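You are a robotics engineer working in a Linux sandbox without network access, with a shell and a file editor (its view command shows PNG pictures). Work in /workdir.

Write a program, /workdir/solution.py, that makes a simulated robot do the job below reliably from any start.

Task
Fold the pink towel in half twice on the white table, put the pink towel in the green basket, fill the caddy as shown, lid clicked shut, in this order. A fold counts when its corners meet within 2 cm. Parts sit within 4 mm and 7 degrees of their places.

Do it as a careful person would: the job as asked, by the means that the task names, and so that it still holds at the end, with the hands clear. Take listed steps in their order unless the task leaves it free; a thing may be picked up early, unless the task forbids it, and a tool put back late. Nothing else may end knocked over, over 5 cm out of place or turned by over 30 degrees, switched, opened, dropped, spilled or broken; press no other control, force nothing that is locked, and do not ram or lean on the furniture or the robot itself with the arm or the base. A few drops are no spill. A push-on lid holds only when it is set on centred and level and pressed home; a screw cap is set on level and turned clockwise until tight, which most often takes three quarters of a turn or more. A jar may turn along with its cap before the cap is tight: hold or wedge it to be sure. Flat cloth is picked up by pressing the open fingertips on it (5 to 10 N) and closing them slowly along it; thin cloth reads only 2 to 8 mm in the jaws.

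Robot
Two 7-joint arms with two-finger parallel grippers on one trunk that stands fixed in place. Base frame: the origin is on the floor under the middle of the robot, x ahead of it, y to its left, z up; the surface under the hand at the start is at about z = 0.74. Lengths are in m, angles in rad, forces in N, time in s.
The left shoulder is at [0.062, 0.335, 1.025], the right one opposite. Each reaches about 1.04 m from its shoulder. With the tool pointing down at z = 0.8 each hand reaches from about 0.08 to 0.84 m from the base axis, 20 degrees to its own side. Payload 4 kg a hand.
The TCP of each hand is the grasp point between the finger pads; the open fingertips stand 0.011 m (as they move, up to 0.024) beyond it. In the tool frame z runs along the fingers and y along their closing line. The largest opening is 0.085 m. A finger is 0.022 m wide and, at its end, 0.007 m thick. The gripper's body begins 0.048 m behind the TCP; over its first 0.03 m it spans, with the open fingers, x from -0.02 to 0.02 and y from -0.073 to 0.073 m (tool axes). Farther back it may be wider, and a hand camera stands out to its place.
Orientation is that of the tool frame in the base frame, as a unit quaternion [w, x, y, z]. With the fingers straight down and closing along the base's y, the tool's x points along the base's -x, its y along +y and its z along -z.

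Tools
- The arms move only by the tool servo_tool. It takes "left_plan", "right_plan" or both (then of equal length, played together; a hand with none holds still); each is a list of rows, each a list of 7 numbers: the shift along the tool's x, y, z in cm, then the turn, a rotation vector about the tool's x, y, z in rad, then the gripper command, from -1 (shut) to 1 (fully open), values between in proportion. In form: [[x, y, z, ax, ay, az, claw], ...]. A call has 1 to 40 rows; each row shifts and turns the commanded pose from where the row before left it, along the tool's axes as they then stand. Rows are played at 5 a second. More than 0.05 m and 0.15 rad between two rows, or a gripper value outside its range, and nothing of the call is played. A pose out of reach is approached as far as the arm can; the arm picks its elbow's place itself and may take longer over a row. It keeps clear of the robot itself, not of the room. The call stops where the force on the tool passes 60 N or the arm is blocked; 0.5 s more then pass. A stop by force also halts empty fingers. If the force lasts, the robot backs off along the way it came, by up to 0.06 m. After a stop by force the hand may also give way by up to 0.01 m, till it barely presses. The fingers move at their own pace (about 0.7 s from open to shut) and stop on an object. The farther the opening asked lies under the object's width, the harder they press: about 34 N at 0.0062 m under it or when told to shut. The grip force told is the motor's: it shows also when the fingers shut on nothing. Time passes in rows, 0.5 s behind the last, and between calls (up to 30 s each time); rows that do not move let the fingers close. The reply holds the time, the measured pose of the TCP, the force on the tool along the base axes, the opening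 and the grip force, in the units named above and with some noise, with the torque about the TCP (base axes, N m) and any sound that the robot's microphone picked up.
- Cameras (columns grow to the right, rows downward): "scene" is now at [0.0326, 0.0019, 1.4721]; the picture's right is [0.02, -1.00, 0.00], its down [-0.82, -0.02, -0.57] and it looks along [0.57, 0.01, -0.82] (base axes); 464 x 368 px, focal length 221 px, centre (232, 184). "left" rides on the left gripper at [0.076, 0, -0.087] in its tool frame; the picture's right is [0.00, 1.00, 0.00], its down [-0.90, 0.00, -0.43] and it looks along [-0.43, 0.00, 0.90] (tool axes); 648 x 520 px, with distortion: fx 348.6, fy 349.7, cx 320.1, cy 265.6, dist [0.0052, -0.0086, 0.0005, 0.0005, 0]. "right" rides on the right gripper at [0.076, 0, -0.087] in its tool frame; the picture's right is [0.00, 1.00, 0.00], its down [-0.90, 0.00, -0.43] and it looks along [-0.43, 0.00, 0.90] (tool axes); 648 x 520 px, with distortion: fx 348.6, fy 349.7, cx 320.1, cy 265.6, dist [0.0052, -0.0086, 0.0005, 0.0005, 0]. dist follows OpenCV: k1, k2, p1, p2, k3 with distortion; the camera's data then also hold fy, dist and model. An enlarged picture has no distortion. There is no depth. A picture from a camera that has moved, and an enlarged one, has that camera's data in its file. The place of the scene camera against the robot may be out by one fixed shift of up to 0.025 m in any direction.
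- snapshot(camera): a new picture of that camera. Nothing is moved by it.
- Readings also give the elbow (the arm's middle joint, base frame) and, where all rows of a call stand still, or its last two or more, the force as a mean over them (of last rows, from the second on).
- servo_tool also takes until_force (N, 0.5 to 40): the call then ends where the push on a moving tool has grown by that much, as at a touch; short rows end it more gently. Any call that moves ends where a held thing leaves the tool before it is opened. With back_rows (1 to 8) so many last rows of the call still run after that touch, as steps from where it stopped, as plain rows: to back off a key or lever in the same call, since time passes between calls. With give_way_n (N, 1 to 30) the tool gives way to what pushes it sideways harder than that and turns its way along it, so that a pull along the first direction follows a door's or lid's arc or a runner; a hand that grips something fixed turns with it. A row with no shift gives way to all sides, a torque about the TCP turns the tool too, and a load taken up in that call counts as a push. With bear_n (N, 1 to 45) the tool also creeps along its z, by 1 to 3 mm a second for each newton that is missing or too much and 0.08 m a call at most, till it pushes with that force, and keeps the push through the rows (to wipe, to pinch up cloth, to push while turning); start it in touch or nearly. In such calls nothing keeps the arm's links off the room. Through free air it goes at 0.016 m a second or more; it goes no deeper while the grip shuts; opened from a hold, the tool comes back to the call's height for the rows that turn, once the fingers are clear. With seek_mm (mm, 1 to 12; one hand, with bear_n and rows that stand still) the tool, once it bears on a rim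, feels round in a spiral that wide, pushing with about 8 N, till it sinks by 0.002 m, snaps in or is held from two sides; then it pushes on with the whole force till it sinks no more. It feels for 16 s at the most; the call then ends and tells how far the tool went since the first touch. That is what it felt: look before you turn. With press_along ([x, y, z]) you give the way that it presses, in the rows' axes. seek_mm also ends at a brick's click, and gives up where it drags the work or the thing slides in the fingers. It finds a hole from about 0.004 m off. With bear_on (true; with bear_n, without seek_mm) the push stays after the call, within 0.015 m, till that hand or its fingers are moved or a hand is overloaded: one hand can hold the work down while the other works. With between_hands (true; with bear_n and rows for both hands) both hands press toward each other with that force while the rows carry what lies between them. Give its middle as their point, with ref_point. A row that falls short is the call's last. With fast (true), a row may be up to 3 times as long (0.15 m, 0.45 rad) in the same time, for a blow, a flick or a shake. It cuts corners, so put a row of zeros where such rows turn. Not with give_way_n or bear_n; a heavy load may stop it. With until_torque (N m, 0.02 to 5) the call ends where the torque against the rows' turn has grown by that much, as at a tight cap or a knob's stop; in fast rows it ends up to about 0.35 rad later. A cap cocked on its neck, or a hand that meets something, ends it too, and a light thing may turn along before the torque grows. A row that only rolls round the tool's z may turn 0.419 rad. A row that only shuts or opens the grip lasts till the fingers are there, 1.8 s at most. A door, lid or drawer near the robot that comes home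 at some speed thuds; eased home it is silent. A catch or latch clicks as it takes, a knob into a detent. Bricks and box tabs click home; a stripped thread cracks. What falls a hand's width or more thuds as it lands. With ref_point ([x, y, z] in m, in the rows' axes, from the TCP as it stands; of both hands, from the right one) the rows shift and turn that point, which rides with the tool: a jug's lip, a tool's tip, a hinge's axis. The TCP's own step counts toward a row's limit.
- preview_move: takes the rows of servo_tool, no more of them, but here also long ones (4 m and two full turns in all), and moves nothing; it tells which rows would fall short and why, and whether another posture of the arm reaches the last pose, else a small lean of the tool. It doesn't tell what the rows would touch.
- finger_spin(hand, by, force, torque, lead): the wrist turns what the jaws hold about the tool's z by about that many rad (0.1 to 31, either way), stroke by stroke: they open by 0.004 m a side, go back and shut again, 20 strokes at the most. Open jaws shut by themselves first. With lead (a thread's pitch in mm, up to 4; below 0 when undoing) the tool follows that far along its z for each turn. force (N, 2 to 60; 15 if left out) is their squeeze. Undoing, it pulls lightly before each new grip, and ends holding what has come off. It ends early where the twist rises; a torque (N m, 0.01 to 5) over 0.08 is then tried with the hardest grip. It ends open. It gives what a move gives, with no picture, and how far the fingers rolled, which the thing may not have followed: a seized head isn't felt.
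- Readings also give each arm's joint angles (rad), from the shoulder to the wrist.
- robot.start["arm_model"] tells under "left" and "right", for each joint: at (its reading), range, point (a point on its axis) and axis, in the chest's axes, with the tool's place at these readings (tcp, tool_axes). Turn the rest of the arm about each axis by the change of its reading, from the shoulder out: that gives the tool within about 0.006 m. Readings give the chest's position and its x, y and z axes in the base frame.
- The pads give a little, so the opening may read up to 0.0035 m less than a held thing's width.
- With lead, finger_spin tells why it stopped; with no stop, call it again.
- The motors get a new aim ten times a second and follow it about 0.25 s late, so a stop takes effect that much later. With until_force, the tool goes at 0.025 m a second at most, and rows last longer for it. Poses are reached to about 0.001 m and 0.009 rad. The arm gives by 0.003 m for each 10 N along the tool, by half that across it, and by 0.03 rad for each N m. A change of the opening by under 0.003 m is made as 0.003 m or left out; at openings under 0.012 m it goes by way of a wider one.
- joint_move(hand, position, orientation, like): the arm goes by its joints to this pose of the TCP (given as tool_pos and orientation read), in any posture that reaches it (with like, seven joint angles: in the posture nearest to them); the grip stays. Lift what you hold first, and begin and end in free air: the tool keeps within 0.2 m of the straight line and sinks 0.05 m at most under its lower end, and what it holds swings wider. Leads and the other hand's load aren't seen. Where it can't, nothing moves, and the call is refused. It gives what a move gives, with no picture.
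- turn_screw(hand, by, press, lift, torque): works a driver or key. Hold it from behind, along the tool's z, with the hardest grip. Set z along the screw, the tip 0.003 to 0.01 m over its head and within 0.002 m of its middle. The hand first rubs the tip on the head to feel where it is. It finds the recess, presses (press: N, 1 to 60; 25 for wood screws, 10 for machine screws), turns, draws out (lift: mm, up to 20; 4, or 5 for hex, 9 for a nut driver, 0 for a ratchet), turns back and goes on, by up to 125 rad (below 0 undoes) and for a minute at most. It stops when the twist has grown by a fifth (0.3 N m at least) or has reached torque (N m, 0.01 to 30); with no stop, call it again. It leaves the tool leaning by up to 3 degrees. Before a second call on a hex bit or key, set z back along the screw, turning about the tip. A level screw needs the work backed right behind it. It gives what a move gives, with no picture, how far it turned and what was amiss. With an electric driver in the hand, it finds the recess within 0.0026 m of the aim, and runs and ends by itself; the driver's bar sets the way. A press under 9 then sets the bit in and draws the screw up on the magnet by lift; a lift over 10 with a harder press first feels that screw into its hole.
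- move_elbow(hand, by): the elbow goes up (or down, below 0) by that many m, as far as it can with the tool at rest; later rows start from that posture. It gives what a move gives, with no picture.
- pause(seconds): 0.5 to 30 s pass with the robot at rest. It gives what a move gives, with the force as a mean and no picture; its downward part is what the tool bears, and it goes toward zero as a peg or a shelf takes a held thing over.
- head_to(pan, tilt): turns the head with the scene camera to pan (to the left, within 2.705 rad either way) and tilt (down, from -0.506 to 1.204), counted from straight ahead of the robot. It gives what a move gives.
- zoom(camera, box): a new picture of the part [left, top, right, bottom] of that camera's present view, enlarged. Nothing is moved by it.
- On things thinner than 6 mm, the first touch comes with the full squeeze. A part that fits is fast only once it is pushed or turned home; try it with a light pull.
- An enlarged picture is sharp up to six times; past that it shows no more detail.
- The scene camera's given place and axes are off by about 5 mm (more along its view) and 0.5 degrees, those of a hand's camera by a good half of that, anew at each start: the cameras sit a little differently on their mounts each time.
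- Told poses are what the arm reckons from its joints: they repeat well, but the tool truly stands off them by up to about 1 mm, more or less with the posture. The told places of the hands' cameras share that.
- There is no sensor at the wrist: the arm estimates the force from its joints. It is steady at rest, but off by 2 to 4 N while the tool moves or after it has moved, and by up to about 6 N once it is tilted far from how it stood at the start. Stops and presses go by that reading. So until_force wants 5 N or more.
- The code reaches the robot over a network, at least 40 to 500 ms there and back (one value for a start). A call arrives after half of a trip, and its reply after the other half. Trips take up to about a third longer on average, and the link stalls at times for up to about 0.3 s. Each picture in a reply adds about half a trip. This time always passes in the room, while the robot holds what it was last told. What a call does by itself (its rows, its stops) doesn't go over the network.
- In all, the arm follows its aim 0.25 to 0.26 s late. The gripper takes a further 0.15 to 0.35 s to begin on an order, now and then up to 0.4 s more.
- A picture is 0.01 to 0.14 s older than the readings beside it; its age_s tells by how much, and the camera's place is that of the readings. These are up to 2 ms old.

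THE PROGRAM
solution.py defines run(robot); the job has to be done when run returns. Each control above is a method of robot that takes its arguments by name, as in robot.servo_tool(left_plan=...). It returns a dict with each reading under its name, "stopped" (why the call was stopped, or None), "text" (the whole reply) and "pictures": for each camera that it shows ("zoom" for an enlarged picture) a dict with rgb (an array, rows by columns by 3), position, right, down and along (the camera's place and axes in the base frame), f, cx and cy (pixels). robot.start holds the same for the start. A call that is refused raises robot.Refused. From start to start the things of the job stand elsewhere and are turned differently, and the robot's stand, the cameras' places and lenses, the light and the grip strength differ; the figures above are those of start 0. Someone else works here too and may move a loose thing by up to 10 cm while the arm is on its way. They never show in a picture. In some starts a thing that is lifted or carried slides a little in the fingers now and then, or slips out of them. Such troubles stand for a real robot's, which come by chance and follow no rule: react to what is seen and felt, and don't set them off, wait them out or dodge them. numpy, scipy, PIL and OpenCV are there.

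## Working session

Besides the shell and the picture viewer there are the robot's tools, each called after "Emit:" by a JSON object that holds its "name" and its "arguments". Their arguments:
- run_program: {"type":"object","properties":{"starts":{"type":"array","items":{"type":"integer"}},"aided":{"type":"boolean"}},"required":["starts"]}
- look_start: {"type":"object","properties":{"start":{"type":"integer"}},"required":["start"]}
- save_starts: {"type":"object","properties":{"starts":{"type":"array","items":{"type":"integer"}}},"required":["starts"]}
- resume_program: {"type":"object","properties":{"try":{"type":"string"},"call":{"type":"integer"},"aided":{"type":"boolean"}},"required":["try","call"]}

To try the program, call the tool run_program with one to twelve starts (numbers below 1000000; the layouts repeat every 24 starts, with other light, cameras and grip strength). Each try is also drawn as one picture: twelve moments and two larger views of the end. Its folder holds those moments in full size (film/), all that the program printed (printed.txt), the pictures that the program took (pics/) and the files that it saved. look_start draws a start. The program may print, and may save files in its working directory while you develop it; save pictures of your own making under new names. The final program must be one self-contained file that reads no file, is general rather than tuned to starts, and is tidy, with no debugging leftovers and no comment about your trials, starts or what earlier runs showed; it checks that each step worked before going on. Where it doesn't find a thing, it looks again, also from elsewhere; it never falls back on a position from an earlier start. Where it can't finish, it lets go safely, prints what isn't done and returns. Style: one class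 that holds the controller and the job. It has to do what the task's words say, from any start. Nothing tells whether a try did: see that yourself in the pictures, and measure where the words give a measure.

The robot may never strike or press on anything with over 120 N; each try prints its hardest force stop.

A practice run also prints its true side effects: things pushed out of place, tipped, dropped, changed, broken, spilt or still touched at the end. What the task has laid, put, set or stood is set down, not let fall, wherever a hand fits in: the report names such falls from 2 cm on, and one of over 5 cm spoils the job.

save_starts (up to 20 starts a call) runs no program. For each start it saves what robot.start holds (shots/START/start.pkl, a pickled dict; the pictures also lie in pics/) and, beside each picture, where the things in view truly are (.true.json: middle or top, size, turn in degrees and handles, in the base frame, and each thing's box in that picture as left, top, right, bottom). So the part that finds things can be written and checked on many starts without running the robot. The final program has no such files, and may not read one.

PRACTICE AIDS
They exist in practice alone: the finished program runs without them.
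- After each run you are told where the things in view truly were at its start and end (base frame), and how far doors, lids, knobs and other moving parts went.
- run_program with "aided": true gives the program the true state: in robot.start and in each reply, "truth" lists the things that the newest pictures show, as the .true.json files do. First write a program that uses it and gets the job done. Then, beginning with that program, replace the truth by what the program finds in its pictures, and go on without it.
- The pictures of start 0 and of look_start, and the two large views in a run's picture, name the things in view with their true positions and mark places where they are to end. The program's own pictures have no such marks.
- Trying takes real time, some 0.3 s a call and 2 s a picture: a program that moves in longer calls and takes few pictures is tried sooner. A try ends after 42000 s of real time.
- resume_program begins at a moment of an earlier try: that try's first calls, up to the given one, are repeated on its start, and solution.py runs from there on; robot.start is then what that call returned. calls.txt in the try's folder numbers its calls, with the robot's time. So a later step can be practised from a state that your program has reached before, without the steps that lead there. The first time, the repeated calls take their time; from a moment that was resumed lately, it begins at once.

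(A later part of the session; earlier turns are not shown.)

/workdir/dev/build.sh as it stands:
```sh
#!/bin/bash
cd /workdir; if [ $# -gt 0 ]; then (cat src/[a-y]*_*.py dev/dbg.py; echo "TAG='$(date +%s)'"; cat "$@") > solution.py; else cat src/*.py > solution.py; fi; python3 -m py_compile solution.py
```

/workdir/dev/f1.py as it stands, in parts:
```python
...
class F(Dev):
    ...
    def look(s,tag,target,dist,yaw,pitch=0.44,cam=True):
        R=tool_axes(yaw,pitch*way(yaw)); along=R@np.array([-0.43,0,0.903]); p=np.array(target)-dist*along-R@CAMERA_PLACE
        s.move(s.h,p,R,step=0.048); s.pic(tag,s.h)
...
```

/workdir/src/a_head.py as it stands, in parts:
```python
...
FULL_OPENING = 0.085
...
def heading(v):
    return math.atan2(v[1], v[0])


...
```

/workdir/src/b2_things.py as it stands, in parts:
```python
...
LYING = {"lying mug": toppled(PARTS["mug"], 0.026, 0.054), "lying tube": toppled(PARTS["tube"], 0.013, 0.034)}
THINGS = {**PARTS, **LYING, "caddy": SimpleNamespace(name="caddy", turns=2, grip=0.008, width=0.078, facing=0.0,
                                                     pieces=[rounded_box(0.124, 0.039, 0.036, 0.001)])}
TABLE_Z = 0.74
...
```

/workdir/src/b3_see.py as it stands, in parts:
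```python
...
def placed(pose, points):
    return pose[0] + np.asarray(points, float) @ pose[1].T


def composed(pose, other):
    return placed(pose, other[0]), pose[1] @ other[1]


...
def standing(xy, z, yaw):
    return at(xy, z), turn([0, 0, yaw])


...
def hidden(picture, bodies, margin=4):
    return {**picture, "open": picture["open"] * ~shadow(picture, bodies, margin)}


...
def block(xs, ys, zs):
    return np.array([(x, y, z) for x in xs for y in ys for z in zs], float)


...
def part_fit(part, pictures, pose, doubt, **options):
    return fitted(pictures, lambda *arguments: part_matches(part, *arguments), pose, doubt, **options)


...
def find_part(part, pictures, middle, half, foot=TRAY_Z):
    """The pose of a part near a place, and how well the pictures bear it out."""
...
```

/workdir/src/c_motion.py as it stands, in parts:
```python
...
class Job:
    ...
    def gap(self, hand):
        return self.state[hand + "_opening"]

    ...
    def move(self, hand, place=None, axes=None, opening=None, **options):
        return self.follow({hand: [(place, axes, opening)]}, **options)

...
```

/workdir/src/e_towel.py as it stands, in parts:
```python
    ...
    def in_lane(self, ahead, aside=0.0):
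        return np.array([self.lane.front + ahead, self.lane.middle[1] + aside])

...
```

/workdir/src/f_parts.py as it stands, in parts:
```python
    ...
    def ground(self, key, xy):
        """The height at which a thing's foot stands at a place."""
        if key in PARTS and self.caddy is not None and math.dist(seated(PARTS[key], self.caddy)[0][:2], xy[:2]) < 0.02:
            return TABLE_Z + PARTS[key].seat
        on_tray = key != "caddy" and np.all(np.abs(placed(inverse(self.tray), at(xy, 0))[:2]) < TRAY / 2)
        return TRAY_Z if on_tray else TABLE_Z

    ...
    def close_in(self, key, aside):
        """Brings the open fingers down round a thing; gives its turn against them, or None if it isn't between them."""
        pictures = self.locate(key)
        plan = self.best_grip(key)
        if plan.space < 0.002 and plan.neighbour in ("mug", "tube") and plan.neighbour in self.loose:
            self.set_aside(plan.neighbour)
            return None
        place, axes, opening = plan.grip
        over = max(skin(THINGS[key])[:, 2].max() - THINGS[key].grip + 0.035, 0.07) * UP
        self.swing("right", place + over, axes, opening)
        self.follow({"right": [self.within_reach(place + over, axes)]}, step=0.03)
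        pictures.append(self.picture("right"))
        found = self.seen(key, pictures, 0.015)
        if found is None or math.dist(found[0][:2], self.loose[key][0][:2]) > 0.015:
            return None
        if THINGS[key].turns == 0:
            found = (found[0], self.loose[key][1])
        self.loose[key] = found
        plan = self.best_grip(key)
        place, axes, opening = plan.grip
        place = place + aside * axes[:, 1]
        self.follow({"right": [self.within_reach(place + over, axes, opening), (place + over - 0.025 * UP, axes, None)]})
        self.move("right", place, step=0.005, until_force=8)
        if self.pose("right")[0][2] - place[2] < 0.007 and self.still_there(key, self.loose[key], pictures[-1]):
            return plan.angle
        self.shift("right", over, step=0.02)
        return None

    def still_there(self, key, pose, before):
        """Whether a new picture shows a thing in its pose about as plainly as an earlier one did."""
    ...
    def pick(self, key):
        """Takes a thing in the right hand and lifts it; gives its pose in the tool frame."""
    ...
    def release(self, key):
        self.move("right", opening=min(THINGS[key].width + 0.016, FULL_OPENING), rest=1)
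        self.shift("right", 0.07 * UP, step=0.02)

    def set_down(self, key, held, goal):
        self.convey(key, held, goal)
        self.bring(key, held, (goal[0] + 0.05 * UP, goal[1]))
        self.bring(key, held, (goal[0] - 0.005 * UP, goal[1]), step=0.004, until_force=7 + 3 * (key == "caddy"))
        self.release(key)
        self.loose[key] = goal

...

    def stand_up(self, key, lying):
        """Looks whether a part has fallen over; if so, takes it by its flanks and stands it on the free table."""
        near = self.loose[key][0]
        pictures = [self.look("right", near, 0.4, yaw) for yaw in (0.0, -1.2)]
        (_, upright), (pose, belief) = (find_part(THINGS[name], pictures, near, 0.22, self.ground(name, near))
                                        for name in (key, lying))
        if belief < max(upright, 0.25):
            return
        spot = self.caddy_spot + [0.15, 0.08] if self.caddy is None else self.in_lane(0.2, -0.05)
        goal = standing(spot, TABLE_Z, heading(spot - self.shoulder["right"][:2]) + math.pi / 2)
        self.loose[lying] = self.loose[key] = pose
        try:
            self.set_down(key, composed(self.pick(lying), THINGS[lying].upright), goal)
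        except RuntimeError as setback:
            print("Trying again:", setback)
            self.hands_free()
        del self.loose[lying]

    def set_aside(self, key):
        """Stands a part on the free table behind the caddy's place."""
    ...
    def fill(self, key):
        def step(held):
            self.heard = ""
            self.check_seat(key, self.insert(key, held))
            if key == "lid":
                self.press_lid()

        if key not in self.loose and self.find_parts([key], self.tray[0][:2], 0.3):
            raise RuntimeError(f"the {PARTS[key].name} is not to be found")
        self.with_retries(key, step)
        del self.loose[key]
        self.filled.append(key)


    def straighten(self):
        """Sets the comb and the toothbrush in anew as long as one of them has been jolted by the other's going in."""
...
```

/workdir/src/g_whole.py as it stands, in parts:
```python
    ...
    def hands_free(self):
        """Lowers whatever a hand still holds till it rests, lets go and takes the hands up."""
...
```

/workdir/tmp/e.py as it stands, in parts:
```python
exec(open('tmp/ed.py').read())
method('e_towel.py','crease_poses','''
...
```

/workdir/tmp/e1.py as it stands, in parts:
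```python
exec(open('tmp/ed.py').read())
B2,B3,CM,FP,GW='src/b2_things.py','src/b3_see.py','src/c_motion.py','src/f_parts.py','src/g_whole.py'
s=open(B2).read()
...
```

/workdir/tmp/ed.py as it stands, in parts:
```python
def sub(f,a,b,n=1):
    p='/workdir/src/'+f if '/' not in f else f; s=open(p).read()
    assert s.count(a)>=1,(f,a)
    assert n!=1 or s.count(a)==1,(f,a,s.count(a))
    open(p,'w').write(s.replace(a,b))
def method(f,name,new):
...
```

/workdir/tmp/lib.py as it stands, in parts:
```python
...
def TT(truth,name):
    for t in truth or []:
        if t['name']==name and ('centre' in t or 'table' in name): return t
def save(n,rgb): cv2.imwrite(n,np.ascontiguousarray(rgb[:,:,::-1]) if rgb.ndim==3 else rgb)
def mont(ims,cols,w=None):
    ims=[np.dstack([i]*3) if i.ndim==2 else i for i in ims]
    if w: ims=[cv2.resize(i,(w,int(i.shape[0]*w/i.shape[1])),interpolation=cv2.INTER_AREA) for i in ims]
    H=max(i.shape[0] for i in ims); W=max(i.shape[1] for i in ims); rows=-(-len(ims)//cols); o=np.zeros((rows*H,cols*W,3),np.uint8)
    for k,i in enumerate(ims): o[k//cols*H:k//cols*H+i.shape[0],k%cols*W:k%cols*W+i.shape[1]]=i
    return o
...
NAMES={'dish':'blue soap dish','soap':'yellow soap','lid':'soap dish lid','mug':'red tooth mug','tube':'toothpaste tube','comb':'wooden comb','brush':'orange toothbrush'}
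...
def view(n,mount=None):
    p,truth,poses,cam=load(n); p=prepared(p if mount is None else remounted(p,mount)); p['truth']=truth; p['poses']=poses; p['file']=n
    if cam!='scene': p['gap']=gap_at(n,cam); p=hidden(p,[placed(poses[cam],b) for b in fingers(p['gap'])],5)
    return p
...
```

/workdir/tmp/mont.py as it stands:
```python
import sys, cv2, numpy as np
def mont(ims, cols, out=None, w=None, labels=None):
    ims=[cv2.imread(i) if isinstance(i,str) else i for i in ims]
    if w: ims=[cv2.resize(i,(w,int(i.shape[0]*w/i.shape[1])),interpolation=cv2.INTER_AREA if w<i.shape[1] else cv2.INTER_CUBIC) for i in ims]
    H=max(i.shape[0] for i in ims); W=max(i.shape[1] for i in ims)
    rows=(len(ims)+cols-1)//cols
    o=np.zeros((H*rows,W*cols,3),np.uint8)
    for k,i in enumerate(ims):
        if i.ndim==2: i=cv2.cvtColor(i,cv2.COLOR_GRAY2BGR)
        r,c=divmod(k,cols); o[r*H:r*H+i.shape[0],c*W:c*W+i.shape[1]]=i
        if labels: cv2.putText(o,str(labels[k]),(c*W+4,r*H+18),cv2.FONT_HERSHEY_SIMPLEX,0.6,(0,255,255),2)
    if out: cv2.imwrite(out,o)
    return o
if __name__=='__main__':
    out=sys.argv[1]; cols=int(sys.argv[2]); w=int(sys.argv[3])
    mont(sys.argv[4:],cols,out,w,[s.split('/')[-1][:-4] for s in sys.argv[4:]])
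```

```bash
cd /workdir && python3 tmp/mont.py tmp/m.png 4 480 runs/077_start1/my/{24[0-2]_stand_up,245_locate,250_close_in,279_still_there,293_locate}.png runs/077_start20/my/{224_close_in,227_still_there}.png; ls runs/077_start1/my | grep png | awk -F_ '$1>235 && $1<300'; python3 tmp/mvs.py 077_start1 279 288 | cut -c1-250; cat tmp/lib.py; sed -n 1,300p src/b3_see.py
```

```text
240_stand_up.png
242_stand_up.png
245_locate.png
250_close_in.png
258_locate.png
263_close_in.png
271_locate.png
276_close_in.png
279_still_there.png
293_locate.png
298_close_in.png
280 servo_tool {'right_plan': 2}
     left [0.38 0.34 1.08] q [0.05 0.02 0.08 1.73 0.   1.39 0.03] elb [0.07 0.33 1.44]
     right [ 0.415 -0.349  0.776] q [ 0.09  0.58  0.08  2.53 -0.17 -0.35  3.06] elb [ 0.29 -0.31  1.38]
281 servo_tool {'right_plan': 5}
     left [0.38 0.34 1.08] q [0.05 0.02 0.08 1.73 0.   1.39 0.03] elb [0.07 0.33 1.44]
     right [ 0.414 -0.348  0.834] q [ 0.22  0.35  0.24  2.5  -0.18 -0.08  3.08] elb [ 0.2  -0.3   1.42]
282 servo_tool {'right_plan': 1}
     left [0.38 0.34 1.08] q [0.05 0.02 0.08 1.73 0.   1.39 0.03] elb [0.07 0.33 1.44]
     right [ 0.414 -0.347  0.86 ] q [ 0.34  0.26  0.37  2.47 -0.16  0.04  3.08] elb [ 0.17 -0.3   1.43]
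283 servo_tool {'right_plan': 19}
     left [0.38 0.34 1.08] q [0.05 0.02 0.08 1.73 0.   1.39 0.03] elb [0.07 0.33 1.44]
     right [ 0.549 -0.053  0.905] q [-0.14  1.06 -0.97  2.41 -0.26 -1.33  0.83] elb [ 0.42 -0.39  1.24]
284 servo_tool {'right_plan': 2}
     left [0.38 0.34 1.08] q [0.05 0.02 0.08 1.73 0.   1.39 0.03] elb [0.07 0.33 1.44]
     right [ 0.549 -0.053  0.853] q [-0.11  1.21 -0.85  2.39 -0.1  -1.44  0.82] elb [ 0.45 -0.38  1.18]
285 servo_tool {'right_plan': 14, 'until_force': 7}
     left [0.38 0.34 1.08] q [0.05 0.02 0.08 1.73 0.   1.39 0.03] elb [0.07 0.33 1.44]
     right [ 0.549 -0.054  0.805] q [-0.08  1.35 -0.77  2.35 -0.   -1.52  0.83] elb [ 0.47 -0.37  1.12]
   > stopped in row 14 (right hand): the force on the tool changed by as much as was asked; the commanded pose now lies on the row's line, as far along as the tool got
286 servo_tool {'right_plan': 2}
     left [0.38 0.34 1.08] q [0.05 0.02 0.08 1.73 0.   1.39 0.03] elb [0.07 0.33 1.44]
     right [ 0.549 -0.054  0.805] q [-0.08  1.34 -0.77  2.35 -0.01 -1.51  0.83] elb [ 0.47 -0.37  1.12]
287 servo_tool {'right_plan': 4}
     left [0.38  0.339 1.08 ] q [0.05 0.02 0.08 1.73 0.   1.39 0.03] elb [0.07 0.33 1.44]
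     right [ 0.548 -0.054  0.875] q [-0.11  1.14 -0.9   2.4  -0.18 -1.4   0.82] elb [ 0.44 -0.38  1.2 ]
288 servo_tool {'right_plan': 3}
     left [0.38 0.34 1.08] q [0.05 0.02 0.08 1.73 0.   1.39 0.03] elb [0.07 0.33 1.44]
     right [ 0.549 -0.054  0.999] q [-0.28  0.74 -1.14  2.36 -0.49 -1.02  0.85] elb [ 0.33 -0.42  1.34]
import sys,glob,pickle,json,os
sys.path.insert(0,'/workdir/tmp')
src=''.join(open(f).read() for f in sorted(glob.glob('/workdir/src/[a-y]*_*.py')))
exec(compile(src,'src','exec'))
np.set_printoptions(precision=4,suppress=True,linewidth=200)
def load(n):
    n=n.rsplit('.',1)[0] if n.endswith(('.png','.pkl')) else n
    c,truth,poses,cam=pickle.load(open(n+'.pkl','rb')); c=dict(c); c['rgb']=np.ascontiguousarray(cv2.imread(n+'.png')[:,:,::-1]); return c,truth,poses,cam
def TT(truth,name):
    for t in truth or []:
        if t['name']==name and ('centre' in t or 'table' in name): return t
def save(n,rgb): cv2.imwrite(n,np.ascontiguousarray(rgb[:,:,::-1]) if rgb.ndim==3 else rgb)
def mont(ims,cols,w=None):
    ims=[np.dstack([i]*3) if i.ndim==2 else i for i in ims]
    if w: ims=[cv2.resize(i,(w,int(i.shape[0]*w/i.shape[1])),interpolation=cv2.INTER_AREA) for i in ims]
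    H=max(i.shape[0] for i in ims); W=max(i.shape[1] for i in ims); rows=-(-len(ims)//cols); o=np.zeros((rows*H,cols*W,3),np.uint8)
    for k,i in enumerate(ims): o[k//cols*H:k//cols*H+i.shape[0],k%cols*W:k%cols*W+i.shape[1]]=i
    return o
def label(im,t,y=14,c=(255,255,0)):
    im=np.ascontiguousarray(im); cv2.putText(im,str(t),(3,y),0,0.5,c,1,cv2.LINE_AA); return im
NAMES={'dish':'blue soap dish','soap':'yellow soap','lid':'soap dish lid','mug':'red tooth mug','tube':'toothpaste tube','comb':'wooden comb','brush':'orange toothbrush'}
_mv={}
def gap_at(n,hand):
    d=n.split('/my/')[0]; k=int(n.split('/my/')[1].split('_')[0])
    if d not in _mv:
        L=[]; f=open(d+'/moves.pkl','rb')
        while True:
            try: L.append(pickle.load(f))
            except EOFError: break
        _mv[d]=L
    return [m for m in _mv[d] if m[0]<k][-1][4][hand+'_opening']
def view(n,mount=None):
    p,truth,poses,cam=load(n); p=prepared(p if mount is None else remounted(p,mount)); p['truth']=truth; p['poses']=poses; p['file']=n
    if cam!='scene': p['gap']=gap_at(n,cam); p=hidden(p,[placed(poses[cam],b) for b in fingers(p['gap'])],5)
    return p
def tpose(truth,key):
    t=TT(truth,NAMES.get(key,'wash caddy'))
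    if t is None: return None
    P=standing(t['centre'],t['foot_top_z'][0],math.radians(t['yaw']))
    return (placed(P,[0,0.0025,0]),P[1]) if key=='brush' else P
def draw(p,items):
    im=p['rgb'].copy(); im[p['open']<0.5]=im[p['open']<0.5]//2+np.array([60,0,60],np.uint8)
    for key,pose in items:
        if pose is None: continue
        if key=='caddy':
            for u,v in project(p,placed(pose,CADDY_EDGES[0])): cv2.circle(im,(int(u*8),int(v*8)),6,(255,0,0),-1,cv2.LINE_AA,3)
        else:
            for pc in PARTS[key].pieces: cv2.polylines(im,[cv2.convexHull((project(p,placed(pose,pc))*8).astype(np.int32))],True,(0,255,255),1,cv2.LINE_AA,3)
    return im
def yaw_of(pose): return heading(pose[1][:,0])
def remounted(picture, mount):
    """The picture with its camera shifted and turned, in the camera's own axes."""
    axes = camera_axes(picture)
    right, down, along = turn(mount[3:]) @ axes
    return {**picture, "position": picture["position"] + mount[:3] @ axes, "right": right, "down": down, "along": along}


def prepared(picture):
    """The picture, smoothed and with the light's colour taken out, and with nothing hidden yet."""
    raw = cv2.GaussianBlur(picture["rgb"].astype(np.float32), (0, 0), 0.8)
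    some = raw[::4, ::4].reshape(-1, 3)
    grey = some[(some.max(1) > 70) & (some.max(1) < 250) & (some.min(1) > 0.68 * some.max(1))]
    cast = np.median(grey / grey.mean(1, keepdims=True), 0) if len(grey) > 100 else np.ones(3)
    burnt = np.clip((raw - 235) / 18, 0, 1)
    balanced = np.minimum(raw / cast + burnt * np.maximum(raw - raw / cast, 0), 255).astype(np.float32)
    return {**picture, "position": np.array(picture["position"], float), "smooth": raw, "tints": {},
            "hsv": cv2.cvtColor(balanced / 255, cv2.COLOR_RGB2HSV), "open": np.ones(raw.shape[:2], np.float32)}


def tint(picture, colour):
    """How surely each pixel has a colour, from 0 to 1."""
    if colour not in picture["tints"]:
        first, last, palest, deepest = COLOURS[colour]
        hue, saturation, value = np.moveaxis(picture["hsv"], 2, 0)
        off = np.abs(wrap(hue - (first + last) / 2, 360)) - (last - first) / 2
        palest = palest * (1 - 0.55 * np.clip((value - 0.94) / 0.05, 0, 1))
        margin = np.minimum.reduce([-off / 5, (saturation - palest) / 0.08, (deepest - saturation) / 0.08,
                                    (saturation * value - 0.035) / 0.03])
        picture["tints"][colour] = np.clip(0.5 + margin, 0, 1).astype(np.float32)
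    return picture["tints"][colour]


def placed(pose, points):
    return pose[0] + np.asarray(points, float) @ pose[1].T


def composed(pose, other):
    return placed(pose, other[0]), pose[1] @ other[1]


def inverse(pose):
    return -pose[0] @ pose[1], pose[1].T


def standing(xy, z, yaw):
    return at(xy, z), turn([0, 0, yaw])


def shadow(picture, bodies, margin=0):
    """The pixels that convex bodies (points of the base frame) cover."""
    mask = np.zeros(picture["open"].shape, np.uint8)
    for body in bodies:
        pixels = project(picture, body)
        pixels = pixels[pixels[:, 0] > -5000]
        if len(pixels) > 2:
            hull = cv2.convexHull(np.round(pixels * 8).astype(np.int32))
            cv2.fillConvexPoly(mask, hull, 1, shift=3)
            if margin:
                cv2.polylines(mask, [hull], True, 1, 2 * margin, shift=3)
    return mask > 0


def hidden(picture, bodies, margin=4):
    return {**picture, "open": picture["open"] * ~shadow(picture, bodies, margin)}


def fingertip(opening):
    """How far the fingertips stand beyond the TCP."""
    return 0.011 + 0.92 * (math.sqrt(0.05714 ** 2 - (opening / 2 - 0.0049) ** 2) - 0.04304)


def block(xs, ys, zs):
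    return np.array([(x, y, z) for x in xs for y in ys for z in zs], float)


def fingers(opening):
    """The gripper as convex bodies in the tool frame."""
    inner, tip = opening / 2, fingertip(opening)
    bodies = [block((-0.02, 0.02), (-0.04, 0.04), (-0.11, -0.069))]
    for side in (1, -1):
        bodies.append(block((-0.0115, 0.0115), (side * inner, side * (inner + 0.0145)), (tip - 0.04, tip)))
        bodies.append(np.vstack([block((-0.014, 0.014), (side * inner, side * (inner + 0.03)), [tip - 0.045]),
                                 block((-0.02, 0.02), (side * 0.006, side * 0.075), [-0.085]),
                                 block((-0.014, 0.014), [side * (inner + 0.038)], [tip - 0.07])]))
    return bodies


def lattice(middle, half, cell):
    """The points of a level grid; its first index runs along x."""
    steps = [np.arange(-h, h + cell / 2, cell) for h in np.broadcast_to(half, 2)]
    return np.stack(np.meshgrid(middle[0] + steps[0], middle[1] + steps[1], indexing="ij"), -1)


def laid_out(picture, image, grid, z):
    """An image's values where the grid's points lie at a height."""
    return sample(image, project(picture, np.dstack([grid, np.full(grid.shape[:2], z)])))


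def best_votes(grid, yaws, ballots, count):
    """The best places and yaws; ballots(yaw) gives maps over the grid, each with the offset at which it is read."""
    cell = grid[1, 0, 0] - grid[0, 0, 0]
    rows, columns = grid.shape[:2]
    best, best_yaw = np.full((rows, columns), -np.inf), np.zeros((rows, columns))
    for yaw in yaws:
        total = np.zeros((rows, columns), np.float32)
        for image, offset in ballots(yaw):
            i, j = (int(round(v / cell)) for v in offset[:2])
            if abs(i) < rows and abs(j) < columns:
                total[max(-i, 0):rows - max(i, 0), max(-j, 0):columns - max(j, 0)] += \
                    image[max(i, 0):rows - max(-i, 0), max(j, 0):columns - max(-j, 0)]
        best_yaw[total > best] = yaw
        best = np.maximum(best, total)
    found = []
    for _ in range(count):
        peak = np.unravel_index(np.argmax(cv2.GaussianBlur(best, (0, 0), 0.6)), best.shape)
        found.append((grid[peak], best_yaw[peak], best[peak]))
        best = np.where(np.linalg.norm(grid - grid[peak], axis=2) < 0.025, 0, best)
    return found


def strongest_steps(picture, pixels, normals, reach, weigh):
    """For each pixel, how far along its normal the picture has an edge, and whether it has one at all."""
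    steps = np.arange(-reach - 3, reach + 3.1, 0.5)
    lines = pixels[:, None] + steps[:, None] * normals[:, None]
    values = sample(picture["smooth"], lines)
    slope = np.linalg.norm(np.gradient(values, axis=1), axis=2)
    seen = ndimage.minimum_filter1d(sample(picture["open"], lines), 9, axis=1) > 0.99
    score = weigh(lines, values, slope) * seen * (slope >= ndimage.maximum_filter1d(slope, 3, axis=1))
    peak = 6 + np.argmax((score * np.exp(-0.7 * (steps / reach) ** 2))[:, 6:-6], axis=1)
    index = np.arange(len(pixels))
    before, here, after = (slope[index, peak + k] for k in (-1, 0, 1))
    fraction = np.clip((after - before) / np.maximum(2 * (2 * here - before - after), 1e-6), -0.5, 0.5)
    return steps[peak] + 0.5 * fraction, score[index, peak] > 1, seen[:, len(steps) // 2]


def part_matches(part, picture, pose, reach):
    """Points on the part's outline, their normals in the picture, and where the picture has that edge."""
    points, normals = [], []
    for piece in part.pieces:
        pixels = project(picture, placed(pose, piece))
        ring = cv2.convexHull(pixels.astype(np.float32), returnPoints=False)[:, 0]
        sides = np.roll(pixels[ring], -1, 0) - pixels[ring]
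        lengths = np.linalg.norm(sides, axis=1)
        ends = np.cumsum(lengths)
        along = np.linspace(0, ends[-1], int(np.clip(ends[-1] / 4, 12, 160)), endpoint=False)
        side = np.minimum(np.searchsorted(ends, along, side="right"), len(ring) - 1)
        share = ((ends[side] - along) / np.maximum(lengths[side], 1e-6))[:, None]
        points.append(share * piece[ring[side]] + (1 - share) * piece[np.roll(ring, -1)[side]])
        normals.append(sides[side, ::-1] * [1, -1] / np.maximum(lengths[side, None], 1e-6))
    points, normals = np.vstack(points), np.vstack(normals)
    pixels = project(picture, placed(pose, points))

    def weigh(lines, values, slope):
        own = sample(tint(picture, part.colour), lines)
        return slope * np.clip(np.roll(own, 4, 1) - np.roll(own, -5, 1) - 0.25, 0, 1)

    off, found, seen = strongest_steps(picture, pixels, normals, reach, weigh)
    free = placed(pose, points)[:, 2] > (TABLE_Z + 0.046) * bool(part.nestle)
    return points, normals, pixels + off[:, None] * normals, found & free, seen & free


def caddy_matches(picture, pose, reach):
    """Points on the edges of the caddy's top, their normals in the picture, and where the picture has that edge."""
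    points, ways, hole = CADDY_EDGES
    pixels = project(picture, placed(pose, points))
    sides = project(picture, placed(pose, points + 0.001 * np.cross(UP, ways))) - pixels
    normals = sides[:, ::-1] * [-1, 1] / np.maximum(np.linalg.norm(sides, axis=1, keepdims=True), 1e-6)

    def weigh(lines, values, slope):
        light = np.log(values.mean(2) + 20)
        fall = np.roll(light, 2, 1) - np.roll(light, -2, 1)
        _, saturation, value = np.moveaxis(sample(picture["hsv"], lines), 2, 0)
        plain = ndimage.maximum_filter1d(saturation * np.minimum(value / 0.4, 1), 11, axis=1) < 0.3
        return plain * np.sqrt(np.clip(np.where(hole[:, None], fall, np.abs(fall)) / 0.03, 0, 9))

    off, found, seen = strongest_steps(picture, pixels, normals, reach, weigh)
    return points, normals, pixels + off[:, None] * normals, found, seen


def fitted(pictures, matches, pose, doubt, pivot=None, mount_doubt=(0,) * 6, reaches=(10, 6, 3, 3)):
    """Moves a body till its edges lie on those of the pictures.

    doubt is how far the body may be off in each of three shifts and three turns about the pivot (a pose), and
    mount_doubt the same for the camera on its mount. Gives the pose, the mount, the share of the edge points in
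    view that fit, and their number.
    """
    centre, frame = pivot or (pose[0], np.eye(3))
    doubt = np.array([*doubt, *mount_doubt], float)
    free = doubt > 0

    def guess(values):
        change = np.zeros(12)
        change[free] = values * doubt[free]
        swing = turn(frame @ change[3:6])
        return ((centre + frame @ change[:3] + swing @ (pose[0] - centre), swing @ pose[1]), change[6:],
                [remounted(picture, change[6:]) for picture in pictures] if free[6:].any() else pictures)

    def misses(values, edges):
        moved, _, views = guess(values)
        return np.concatenate([np.sum((project(view, placed(moved, points[found])) - pixels[found]) * normals[found], 1)
                               for view, (points, normals, pixels, found, _) in zip(views, edges)])

    values = np.zeros(free.sum())
    for reach in reaches:
        moved, _, views = guess(values)
        edges = [matches(view, moved, reach) for view in views]
        for _ in range(4):
            miss = misses(values, edges)
            slopes = np.column_stack([(misses(values + 0.01 * step, edges) - miss) / 0.01 for step in np.eye(len(values))])
            weighted = slopes.T * 0.5 / (1 + (miss / (0.25 * reach)) ** 2)
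            values = values - np.linalg.solve(weighted @ slopes + np.eye(len(values)), weighted @ miss + values)
    good = int(np.sum(np.abs(misses(values, edges)) < 1.3))
    return (*guess(values)[:2], good / max(sum(edge[4].sum() for edge in edges), 1), good)


def part_fit(part, pictures, pose, doubt, **options):
    return fitted(pictures, lambda *arguments: part_matches(part, *arguments), pose, doubt, **options)


def likeness(part, pictures, pose):
    """How much more of the part's colour lies within its outline than just outside of it, from 0 to about 1."""
    inside, outside, area, rim = 0.0, 0.0, 0.0, 0.0
    for picture in pictures:
        bodies = [placed(pose, piece) for piece in part.pieces]
        body = shadow(picture, bodies) * picture["open"]
        ring = (shadow(picture, bodies, 7) & ~shadow(picture, bodies, 2)) * picture["open"]
        own = tint(picture, part.colour)
        inside, outside = inside + np.sum(body * own), outside + np.sum(ring * own)
        area, rim = area + body.sum(), rim + ring.sum()
    return min(inside / max(area, 150) / part.cover, 1.1) - 2 * outside / max(rim, 1)


def find_part(part, pictures, middle, half, foot=TRAY_Z):
    """The pose of a part near a place, and how well the pictures bear it out."""
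    core = np.array(part.core)
    grid = lattice(middle, np.add(half, np.abs(core[:, :2]).max() + 0.01), 0.003)
    maps = {}
    for z in np.unique(core[:, 2].round(3)):
        seen = sum(laid_out(picture, picture["open"], grid, foot + z) for picture in pictures)
        own = sum(laid_out(picture, tint(picture, part.colour) * picture["open"], grid, foot + z) for picture in pictures)
        maps[z] = cv2.GaussianBlur((own / (seen + 0.3)).astype(np.float32), (0, 0), 0.7)

    def ballots(yaw):
        return [(maps[point[2].round(3)], point) for point in core @ turn([0, 0, yaw]).T]

    sway = 0.02 if part.turns == 1 else 0.0
    found = [(None, 0.0)]
    for xy, yaw, votes in best_votes(grid, np.arange(0, part.sweep + 0.01, math.pi / 18), ballots, 4):
        if votes > 0.15 * len(core):
            pose = part_fit(part, pictures, standing(xy, foot, yaw),
                            (0.004, 0.004, 0.002, sway, sway, 0.2 * (part.sweep > 0)), reaches=(8, 5, 3))[0]
            found.append((pose, likeness(part, pictures, pose)))
    return max(found, key=lambda candidate: candidate[1])


def find_caddy(pictures, middle, half, filled=()):
    """The pose of the caddy near a place, the share of its edge points in view that fit, and their number."""
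    grid = lattice(middle, np.add(half, 0.13), 0.0025)
    falls = np.zeros((16, *grid.shape[:2]), np.float32)
    for picture in pictures:
        light = cv2.GaussianBlur(laid_out(picture, np.log(picture["smooth"].mean(2) + 20), grid, TABLE_Z + CADDY[2]),
                                 (0, 0), 0.6)
        plain = picture["open"] * (picture["hsv"][..., 1] * np.minimum(picture["hsv"][..., 2] / 0.4, 1) < 0.3)
        plain = cv2.erode(laid_out(picture, plain.astype(np.float32), grid, TABLE_Z + CADDY[2]), np.ones((3, 3))) > 0.9
        along_x, along_y = np.gradient(-light)
        strength = plain * np.minimum(np.hypot(along_x, along_y) / 0.05, 1)
        for k in range(16):
            falls[k] += strength * np.maximum(np.cos(np.arctan2(along_y, along_x) - k * math.pi / 8), 0) ** 8
    falls = np.array([cv2.dilate(fall, np.ones((3, 3))) for fall in falls / len(pictures)])
    either = 0.5 * np.maximum(falls, np.roll(falls, 8, 0))
    contents = [(8 * np.mean([laid_out(picture, tint(picture, part.colour), grid, TABLE_Z + part.seat + z)
                              for picture in pictures], 0) / len(part.core), at(part.place, 0) + [x, y, 0])
                for part in (PARTS[key] for key in filled) for x, y, z in part.core]
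    points, ways, hole = (values[::2] for values in CADDY_EDGES)

    def ballots(yaw):
        swing = turn([0, 0, yaw])
        bins = np.round((np.arctan2(ways[:, 1], ways[:, 0]) + yaw) * 8 / math.pi).astype(int) % 16
        return ([((falls if deep else either)[k], swing @ point) for point, k, deep in zip(points, bins, hole)]
                + [(image, swing @ point) for image, point in contents])

    found = []
    for xy, yaw, _ in best_votes(grid, np.radians(np.arange(0, 360, 3)), ballots, 3):
        pose = standing(xy, TABLE_Z, yaw)
        found.append(caddy_fit(pictures, pose, filled))
    return max(found, key=lambda candidate: candidate[1] * candidate[2])


def seated(part, caddy):
    return placed(caddy, at(part.place, part.seat)), caddy[1]


def caddy_fit(pictures, pose, filled=(), reaches=(8, 5, 3, 3)):
    contents = [placed(seated(PARTS[key], pose), piece) for key in filled for piece in PARTS[key].pieces]
    pose, _, share, count = fitted([hidden(picture, contents) for picture in pictures], caddy_matches, pose,
                                   (0.005, 0.005, 0.0015, 0, 0, 0.05), reaches=reaches)
    return pose, share, count
```

View /workdir/tmp/m.png

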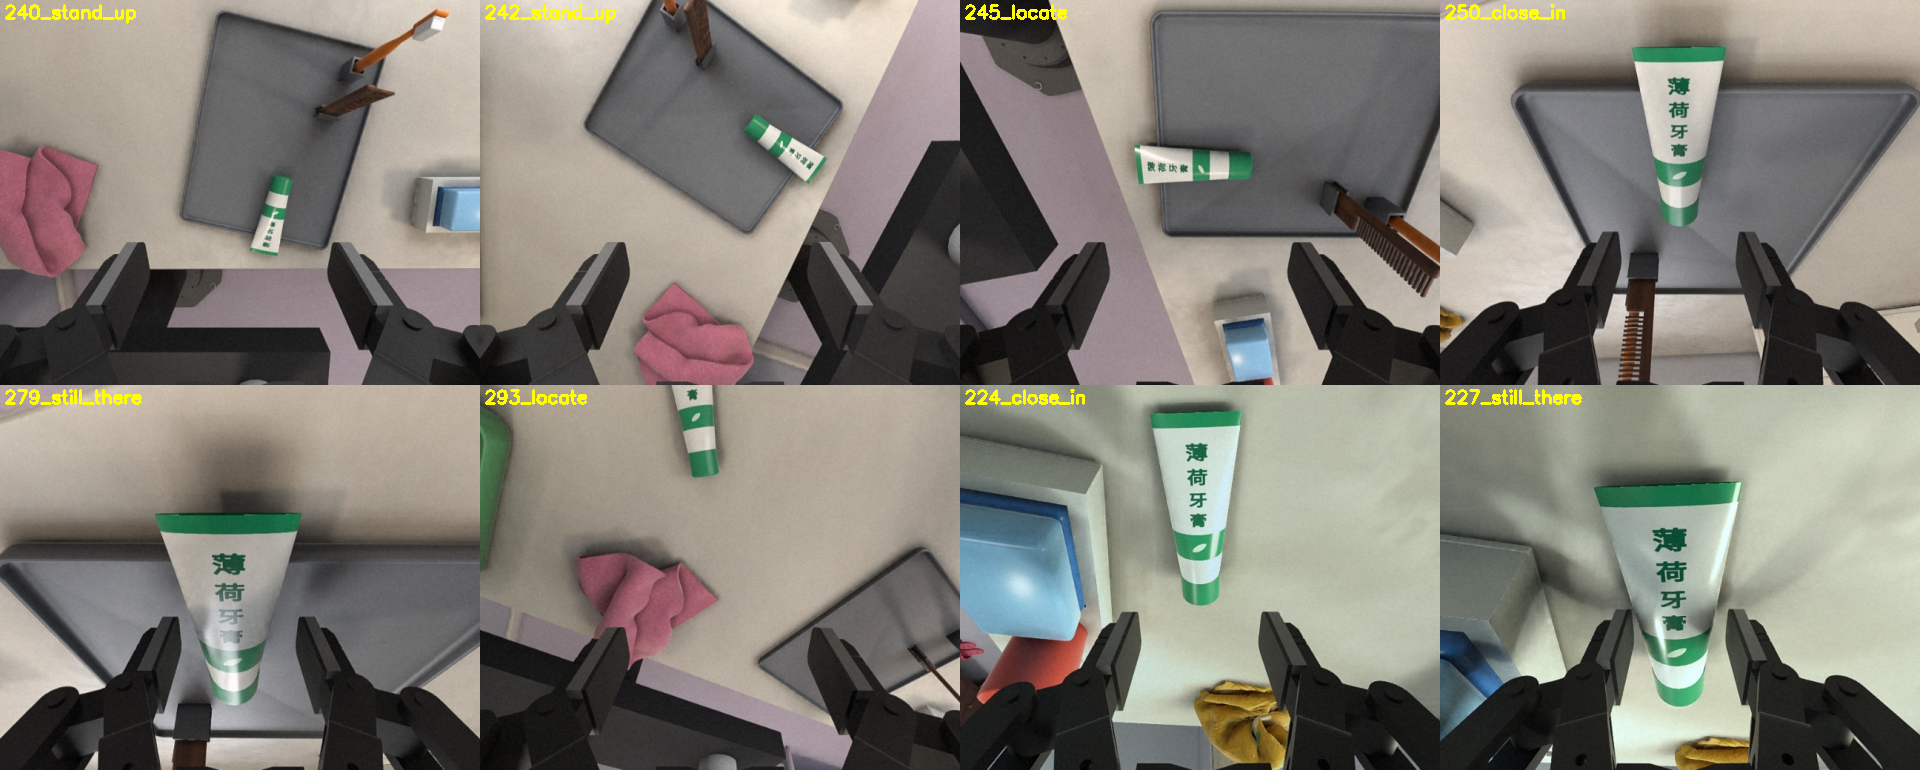

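```bash
cd /workdir && cat > tmp/su.py <<'EOF'
exec(open('tmp/lib.py').read())
ims=[]
for d in ('077_start1','077_start20'):
    fs=sorted(glob.glob('runs/%s/my/*_stand_up.png'%d))
    for a,b in list(zip(fs[::2],fs[1::2]))[:3]:
        P=[view(a),view(b)]; t=TT(P[0]['truth'],'toothpaste tube') or TT(P[1]['truth'],'toothpaste tube'); near=np.array(t['centre'])+[-0.03,-0.03,0]
        z=0.744 if t['centre'][2]>0.754 else 0.74
        r=[find_part(THINGS[n],P,near,0.22,z) for n in ('tube','lying tube')]
        print(a,t['centre'],[(None if p is None else p[0],round(b,2)) for p,b in r])
        ims+=[p['rgb'] for p in P]
save('tmp/m.png',mont(ims,6,320))
EOF
python3 tmp/su.py
```

```text
runs/077_start1/my/240_stand_up.png [0.416, -0.352, 0.758] [(array([ 0.4625, -0.3632,  0.7442]), np.float32(1.03)), (array([ 0.4203, -0.3538,  0.7422]), np.float32(1.1))]
runs/077_start1/my/308_stand_up.png [0.686, 0.05, 0.751] [(None, 0.0), (None, 0.0)]
runs/077_start1/my/328_stand_up.png [0.686, 0.05, 0.751] [(None, 0.0), (None, 0.0)]
runs/077_start20/my/214_stand_up.png [0.521, -0.547, 0.751] [(array([ 0.5332, -0.5955,  0.7406]), np.float32(0.7)), (array([ 0.5227, -0.5558,  0.7364]), np.float32(1.1))]
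runs/077_start20/my/286_stand_up.png [0.521, -0.547, 0.751] [(array([ 0.5336, -0.5957,  0.7397]), np.float32(1.07)), (array([ 0.5225, -0.5553,  0.7364]), np.float32(1.1))]
runs/077_start20/my/368_stand_up.png [0.521, -0.547, 0.751] [(array([ 0.5341, -0.5944,  0.7399]), np.float32(0.88)), (array([ 0.5233, -0.556 ,  0.7372]), np.float32(1.1))]
```

View /workdir/tmp/m.png

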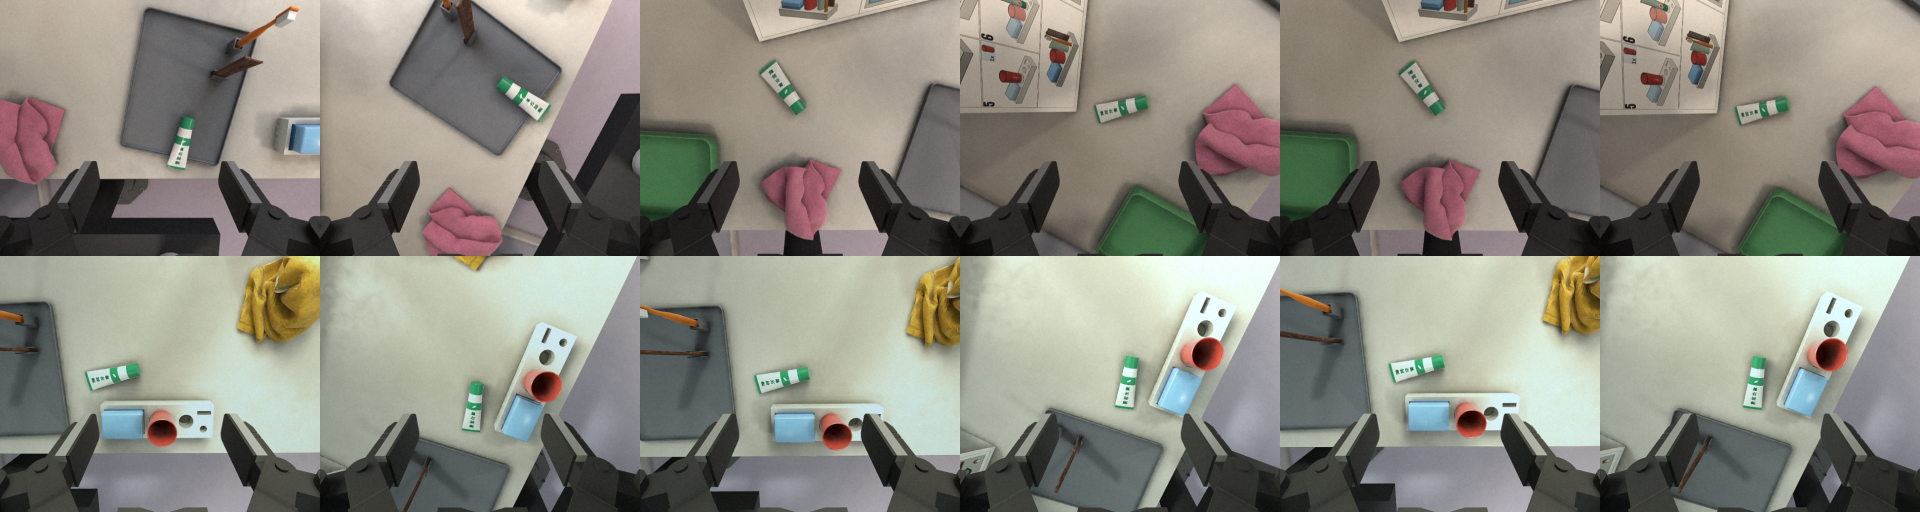

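```bash
cd /workdir && cat > tmp/su.py <<'EOF'
exec(open('tmp/lib.py').read())
def test(P,key,near,z,tag):
    b=[TT(p['truth'],'green basket') for p in P]; b=[x for x in b if x]
    if b: P=[hidden(p,[placed(standing(b[0]['centre'],TABLE_Z,0),block((-.13,.13),(-.145,.145),(0,0.04)))]) for p in P]
    out=[]
    for n in (key,'lying '+key):
        pose,bel=find_part(THINGS[n],P,near,0.22,z)
        out.append(None if pose is None else (round(float(bel),2),*np.round(part_fit(THINGS[n],P,pose,(0.001,)*3+(0,0,0),reaches=(3,))[2:],2)))
    print(tag,key,out)
for d in ('077_start1','077_start20'):
    fs=sorted(glob.glob('runs/%s/my/*_stand_up.png'%d))
    for a,b in list(zip(fs[::2],fs[1::2]))[:3]:
        P=[view(a),view(b)]; t=TT(P[0]['truth'],'toothpaste tube') or TT(P[1]['truth'],'toothpaste tube'); near=np.array(t['centre'])+[-0.03,-0.03,0]
        test(P,'tube',near,0.744 if t['centre'][2]>0.754 else 0.74,'lying')
for d in (1,5,13,19,20,22):
    fs=sorted(glob.glob('runs/077_start%d/my/*_find_parts.png'%d))[:2]; P=[view(f) for f in fs]
    for key in ('tube','mug'):
        t=TT(P[0]['truth'],NAMES[key]) or TT(P[1]['truth'],NAMES[key])
        test(P,key,np.array(t['centre']),t['foot_top_z'][0],'standing')
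EOF
python3 tmp/su.py 2>&1 | sed 's/np.float64//g'
```

```text
lying tube [(1.03, (0.2), (16.0)), (1.1, (0.45), (64.0))]
lying tube [(0.92, (0.29), (19.0)), (1.1, (0.39), (57.0))]
lying tube [(0.92, (0.3), (22.0)), (1.1, (0.37), (54.0))]
lying tube [(0.7, (0.37), (28.0)), (1.1, (0.45), (61.0))]
lying tube [(1.07, (0.26), (17.0)), (1.1, (0.41), (57.0))]
lying tube [(0.88, (0.23), (15.0)), (1.1, (0.36), (51.0))]
standing tube [(0.82, (0.36), (27.0)), (0.3, (0.08), (11.0))]
standing mug [(0.97, (0.96), (95.0)), (0.39, (0.2), (26.0))]
standing tube [(0.97, (0.37), (28.0)), (0.38, (0.23), (30.0))]
standing mug [(0.89, (0.58), (58.0)), (0.37, (0.14), (19.0))]
standing tube [(0.93, (0.2), (20.0)), (0.48, (0.06), (9.0))]
standing mug [(0.93, (0.55), (59.0)), (0.48, (0.17), (23.0))]
standing tube [(0.83, (0.31), (27.0)), (0.38, (0.12), (15.0))]
standing mug [(0.94, (0.59), (61.0)), (0.34, (0.16), (21.0))]
standing tube [(1.01, (0.42), (34.0)), (0.41, (0.13), (17.0))]
standing mug [(0.97, (0.92), (92.0)), (0.36, (0.17), (22.0))]
standing tube [(0.69, (0.08), (6.0)), (0.34, (0.05), (6.0))]
standing mug [(0.97, (0.8), (85.0)), (0.37, (0.08), (11.0))]
```

```bash
cd /workdir && cp -r src tmp/src_ctx20 && cat tmp/ed.py && cat > tmp/e2.py <<'EOF'
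exec(open('tmp/ed.py').read())
F='src/f_parts.py'
method(F,'stand_up','''    def stand_up(self, key, lying):
        """As long as a part is seen to have fallen over, takes it by its flanks and stands it on the free table."""
        spot = self.caddy_spot + [0.15, 0.08] if self.caddy is None else self.in_lane(0.2, -0.05)
        goal = standing(spot, TABLE_Z, heading(spot - self.shoulder["right"][:2]) + math.pi / 2)
        basket = placed(standing(self.basket[0], TABLE_Z, self.basket[2]), block((-0.12, 0.12), (-0.135, 0.135), (0, 0.04)))
        for _ in range(3):
            near = self.loose[key][0]
            pictures = [hidden(self.look("right", near, 0.4, yaw), [basket]) for yaw in (0.0, -1.2)]
            pose, belief = find_part(THINGS[lying], pictures, near, 0.22, self.ground(lying, near))
            if belief < 0.65:
                return
            self.loose[lying] = self.loose[key] = pose
            try:
                self.set_down(key, composed(self.pick(lying), THINGS[lying].upright), goal)
            except RuntimeError as setback:
                print("Trying again:", setback)
                self.hands_free()
            del self.loose[lying]
''')
sub(F,'self.move("right", opening=min(THINGS[key].width + 0.016, FULL_OPENING), rest=1)','self.move("right", opening=min(max(THINGS[key].width, self.gap("right")) + 0.016, FULL_OPENING), rest=1)',1)
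sub(F,'''        if self.pose("right")[0][2] - place[2] < 0.007 and self.still_there(key, self.loose[key], pictures[-1]):
            return plan.angle''','''        down = self.pose("right")[0][2] - place[2] < 0.007
        if down and (key in LYING or self.still_there(key, self.loose[key], pictures[-1])):
            return plan.angle''',1)
sub(F,'self.filled.append(key)\n\n\n','self.filled.append(key)\n\n',1)
EOF
python3 tmp/e2.py && dev/build.sh && python3 tmp/names.py; grep -n -B30 -A3 "does not go in" runs/077_start43/log.txt | cut -c1-210 | grep -v "^.*> servo" | tail -32
```

```text
def sub(f,a,b,n=1):
    p='/workdir/src/'+f if '/' not in f else f; s=open(p).read()
    assert s.count(a)>=1,(f,a)
    assert n!=1 or s.count(a)==1,(f,a,s.count(a))
    open(p,'w').write(s.replace(a,b))
def method(f,name,new):
    import re
    p='/workdir/src/'+f if '/' not in f else f; s=open(p).read()
    m=re.search(r'^( *)def '+name+r'\(',s,re.M); ind=m[1]
    o=s.index('\n',m.end())+1
    e=re.search(r'^ {0,%d}[^ \n]'%len(ind),s[o:],re.M)
    end=o+e.start() if e else len(s)
    tail=s[m.start():end]; trail=tail[len(tail.rstrip('\n')):]
    open(p,'w').write(s[:m.start()]+(new.strip('\n')+trail if new.strip() else '')+s[end:])
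undefined set()
unknown attrs set()
unused {'on_plane'} {'work'}
77-[132 262s r685]     best_grip lid <angle=3.142 space=0.01 neighbour=>
78-[135 266s r694]     still_there lid True err[-0.2 0.3 0.5] yaw0 tilt0.0/0
79-[135 266s r694]    close_in lid 0 -> 3.142 [0.5325 -0.2726 0.7554]
80-[137 271s r705]   insert lid
81-[140 276s r720]    in_hand lid held [-0.0002 -0.0005 0.0254]  gap 0.0561 err[-0.8 1.1 -0.7] yaw0 tilt0.3/0 | caddy err[0.3 0.7 0] yaw0 tilt0.0/0 | foot 0.1778
82-[143 279s r729]    in_hand lid held [-0.0002 -0.0001 0.025]  gap 0.0561 err[-0.4 1.4 -0.5] yaw0 tilt0.3/0 | caddy err[-0.2 0.5 0] yaw0 tilt0.0/0 | foot 0.1
83-[146 282s r740]    in_hand lid held [-0.0002 0.0001 0.0254]  gap 0.0561 err[-0.1 0.7 -0.6] yaw-0 tilt0.1/0 | caddy err[-0.2 0.6 0] yaw0 tilt0.0/0 | foot 0.06495
85-[149 286s r755]    in_hand lid held [-0.0002 -0.0001 0.0249]  gap 0.0561 err[-0.6 1.2 -0.5] yaw0 tilt0.5/1 | caddy err[-0.2 0.7 0] yaw0 tilt0.0/0 | foot 0.04901
86-[151 288s r765]    in_hand lid held [-0.0002 0 0.0251]  gap 0.0561 err[0.1 0.4 -0.2] yaw0 tilt0.6/0 | caddy err[-0.1 0.7 0] yaw0 tilt0.0/0 | foot 0.0643
88-[154 292s r782]    in_hand lid held [-0.0002 0.0002 0.0255]  gap 0.0561 err[-0.1 0.9 -0.8] yaw0 tilt0.3/0 | caddy err[-0.1 0.5 0] yaw0 tilt0.0/0 | foot 0.04868
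89-[156 294s r790]    in_hand lid held [-0.0002 0 0.0248]  gap 0.0561 err[-0.3 0.7 -0.4] yaw0 tilt0.4/1 | caddy err[-0.1 0.7 0] yaw0 tilt0.0/0 | foot 0.06507
91-[159 298s r802]    in_hand lid held [-0.0002 -0.0002 0.025]  gap 0.0561 err[-0.1 0.4 -0.1] yaw0 tilt0.1/0 | caddy err[-0 0.6 0] yaw0 tilt0.0/0 | foot 0.04935
92-[161 300s r810]    in_hand lid held [-0.0002 -0.0001 0.0251]  gap 0.0561 err[0.2 1 -0.6] yaw-0 tilt0.1/0 | caddy err[0 0.7 0] yaw0 tilt0.0/0 | foot 0.06486
94-[164 304s r822]    in_hand lid held [-0.0002 0.0002 0.0256]  gap 0.0561 err[-0.8 1.1 -1] yaw0 tilt0.4/1 | caddy err[-0.3 0.6 0] yaw0 tilt0.0/0 | foot 0.04851
95-[166 306s r828]    in_hand lid held [-0.0002 0.0001 0.0254]  gap 0.0561 err[-0 0.4 -0.3] yaw0 tilt0.1/0 | caddy err[-0.1 0.7 0] yaw0 tilt0.0/0 | foot 0.06516
97-[169 311s r843]    in_hand lid held [-0.0002 0.0001 0.0253]  gap 0.0561 err[-0.6 1.1 -0.4] yaw0 tilt0.1/0 | caddy err[-0.2 0.5 0] yaw0 tilt0.0/0 | foot 0.04906
98-[171 313s r851]    in_hand lid held [-0.0002 0 0.0253]  gap 0.0561 err[-0.2 0.3 -0.3] yaw0 tilt0.5/1 | caddy err[0.1 0.7 0] yaw0 tilt0.0/0 | foot 0.06519
100-[174 317s r868]    in_hand lid held [-0.0002 0.0002 0.0254]  gap 0.0561 err[-0.2 1.1 -0.2] yaw-0 tilt0.4/1 | caddy err[-0.1 0.8 0] yaw0 tilt0.0/0 | foot 0.04834
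101-[176 319s r876]    in_hand lid held [-0.0002 0 0.0251]  gap 0.0561 err[-0.3 1.2 0.1] yaw0 tilt0.3/0 | caddy err[0 0.9 0] yaw0 tilt0.0/0 | foot 0.06563
103-[179 323s r892]    in_hand lid held [-0.0002 -0.0001 0.0257]  gap 0.0561 err[-0.5 0.8 -0.7] yaw1 tilt0.3/0 | caddy err[-0.1 0.5 0] yaw0 tilt0.0/0 | foot 0.04879
104-[181 326s r900]    in_hand lid held [-0.0002 -0 0.0255]  gap 0.0561 err[-0.6 0.4 -0.5] yaw-0 tilt0.4/1 | caddy err[-0.1 0.7 0] yaw0 tilt0.0/0 | foot 0.06603
106-[184 330s r914]    in_hand lid held [-0.0002 -0.0001 0.0254]  gap 0.0561 err[-0.2 1.1 -0.1] yaw0 tilt0.3/1 | caddy err[-0 0.8 0] yaw0 tilt0.0/0 | foot 0.04842
107:[185 332s r918]   !! insert RuntimeError('the lid does not go in')
109-[191 345s r950]   hands_free
110-[192 346s r953]   pick lid
```

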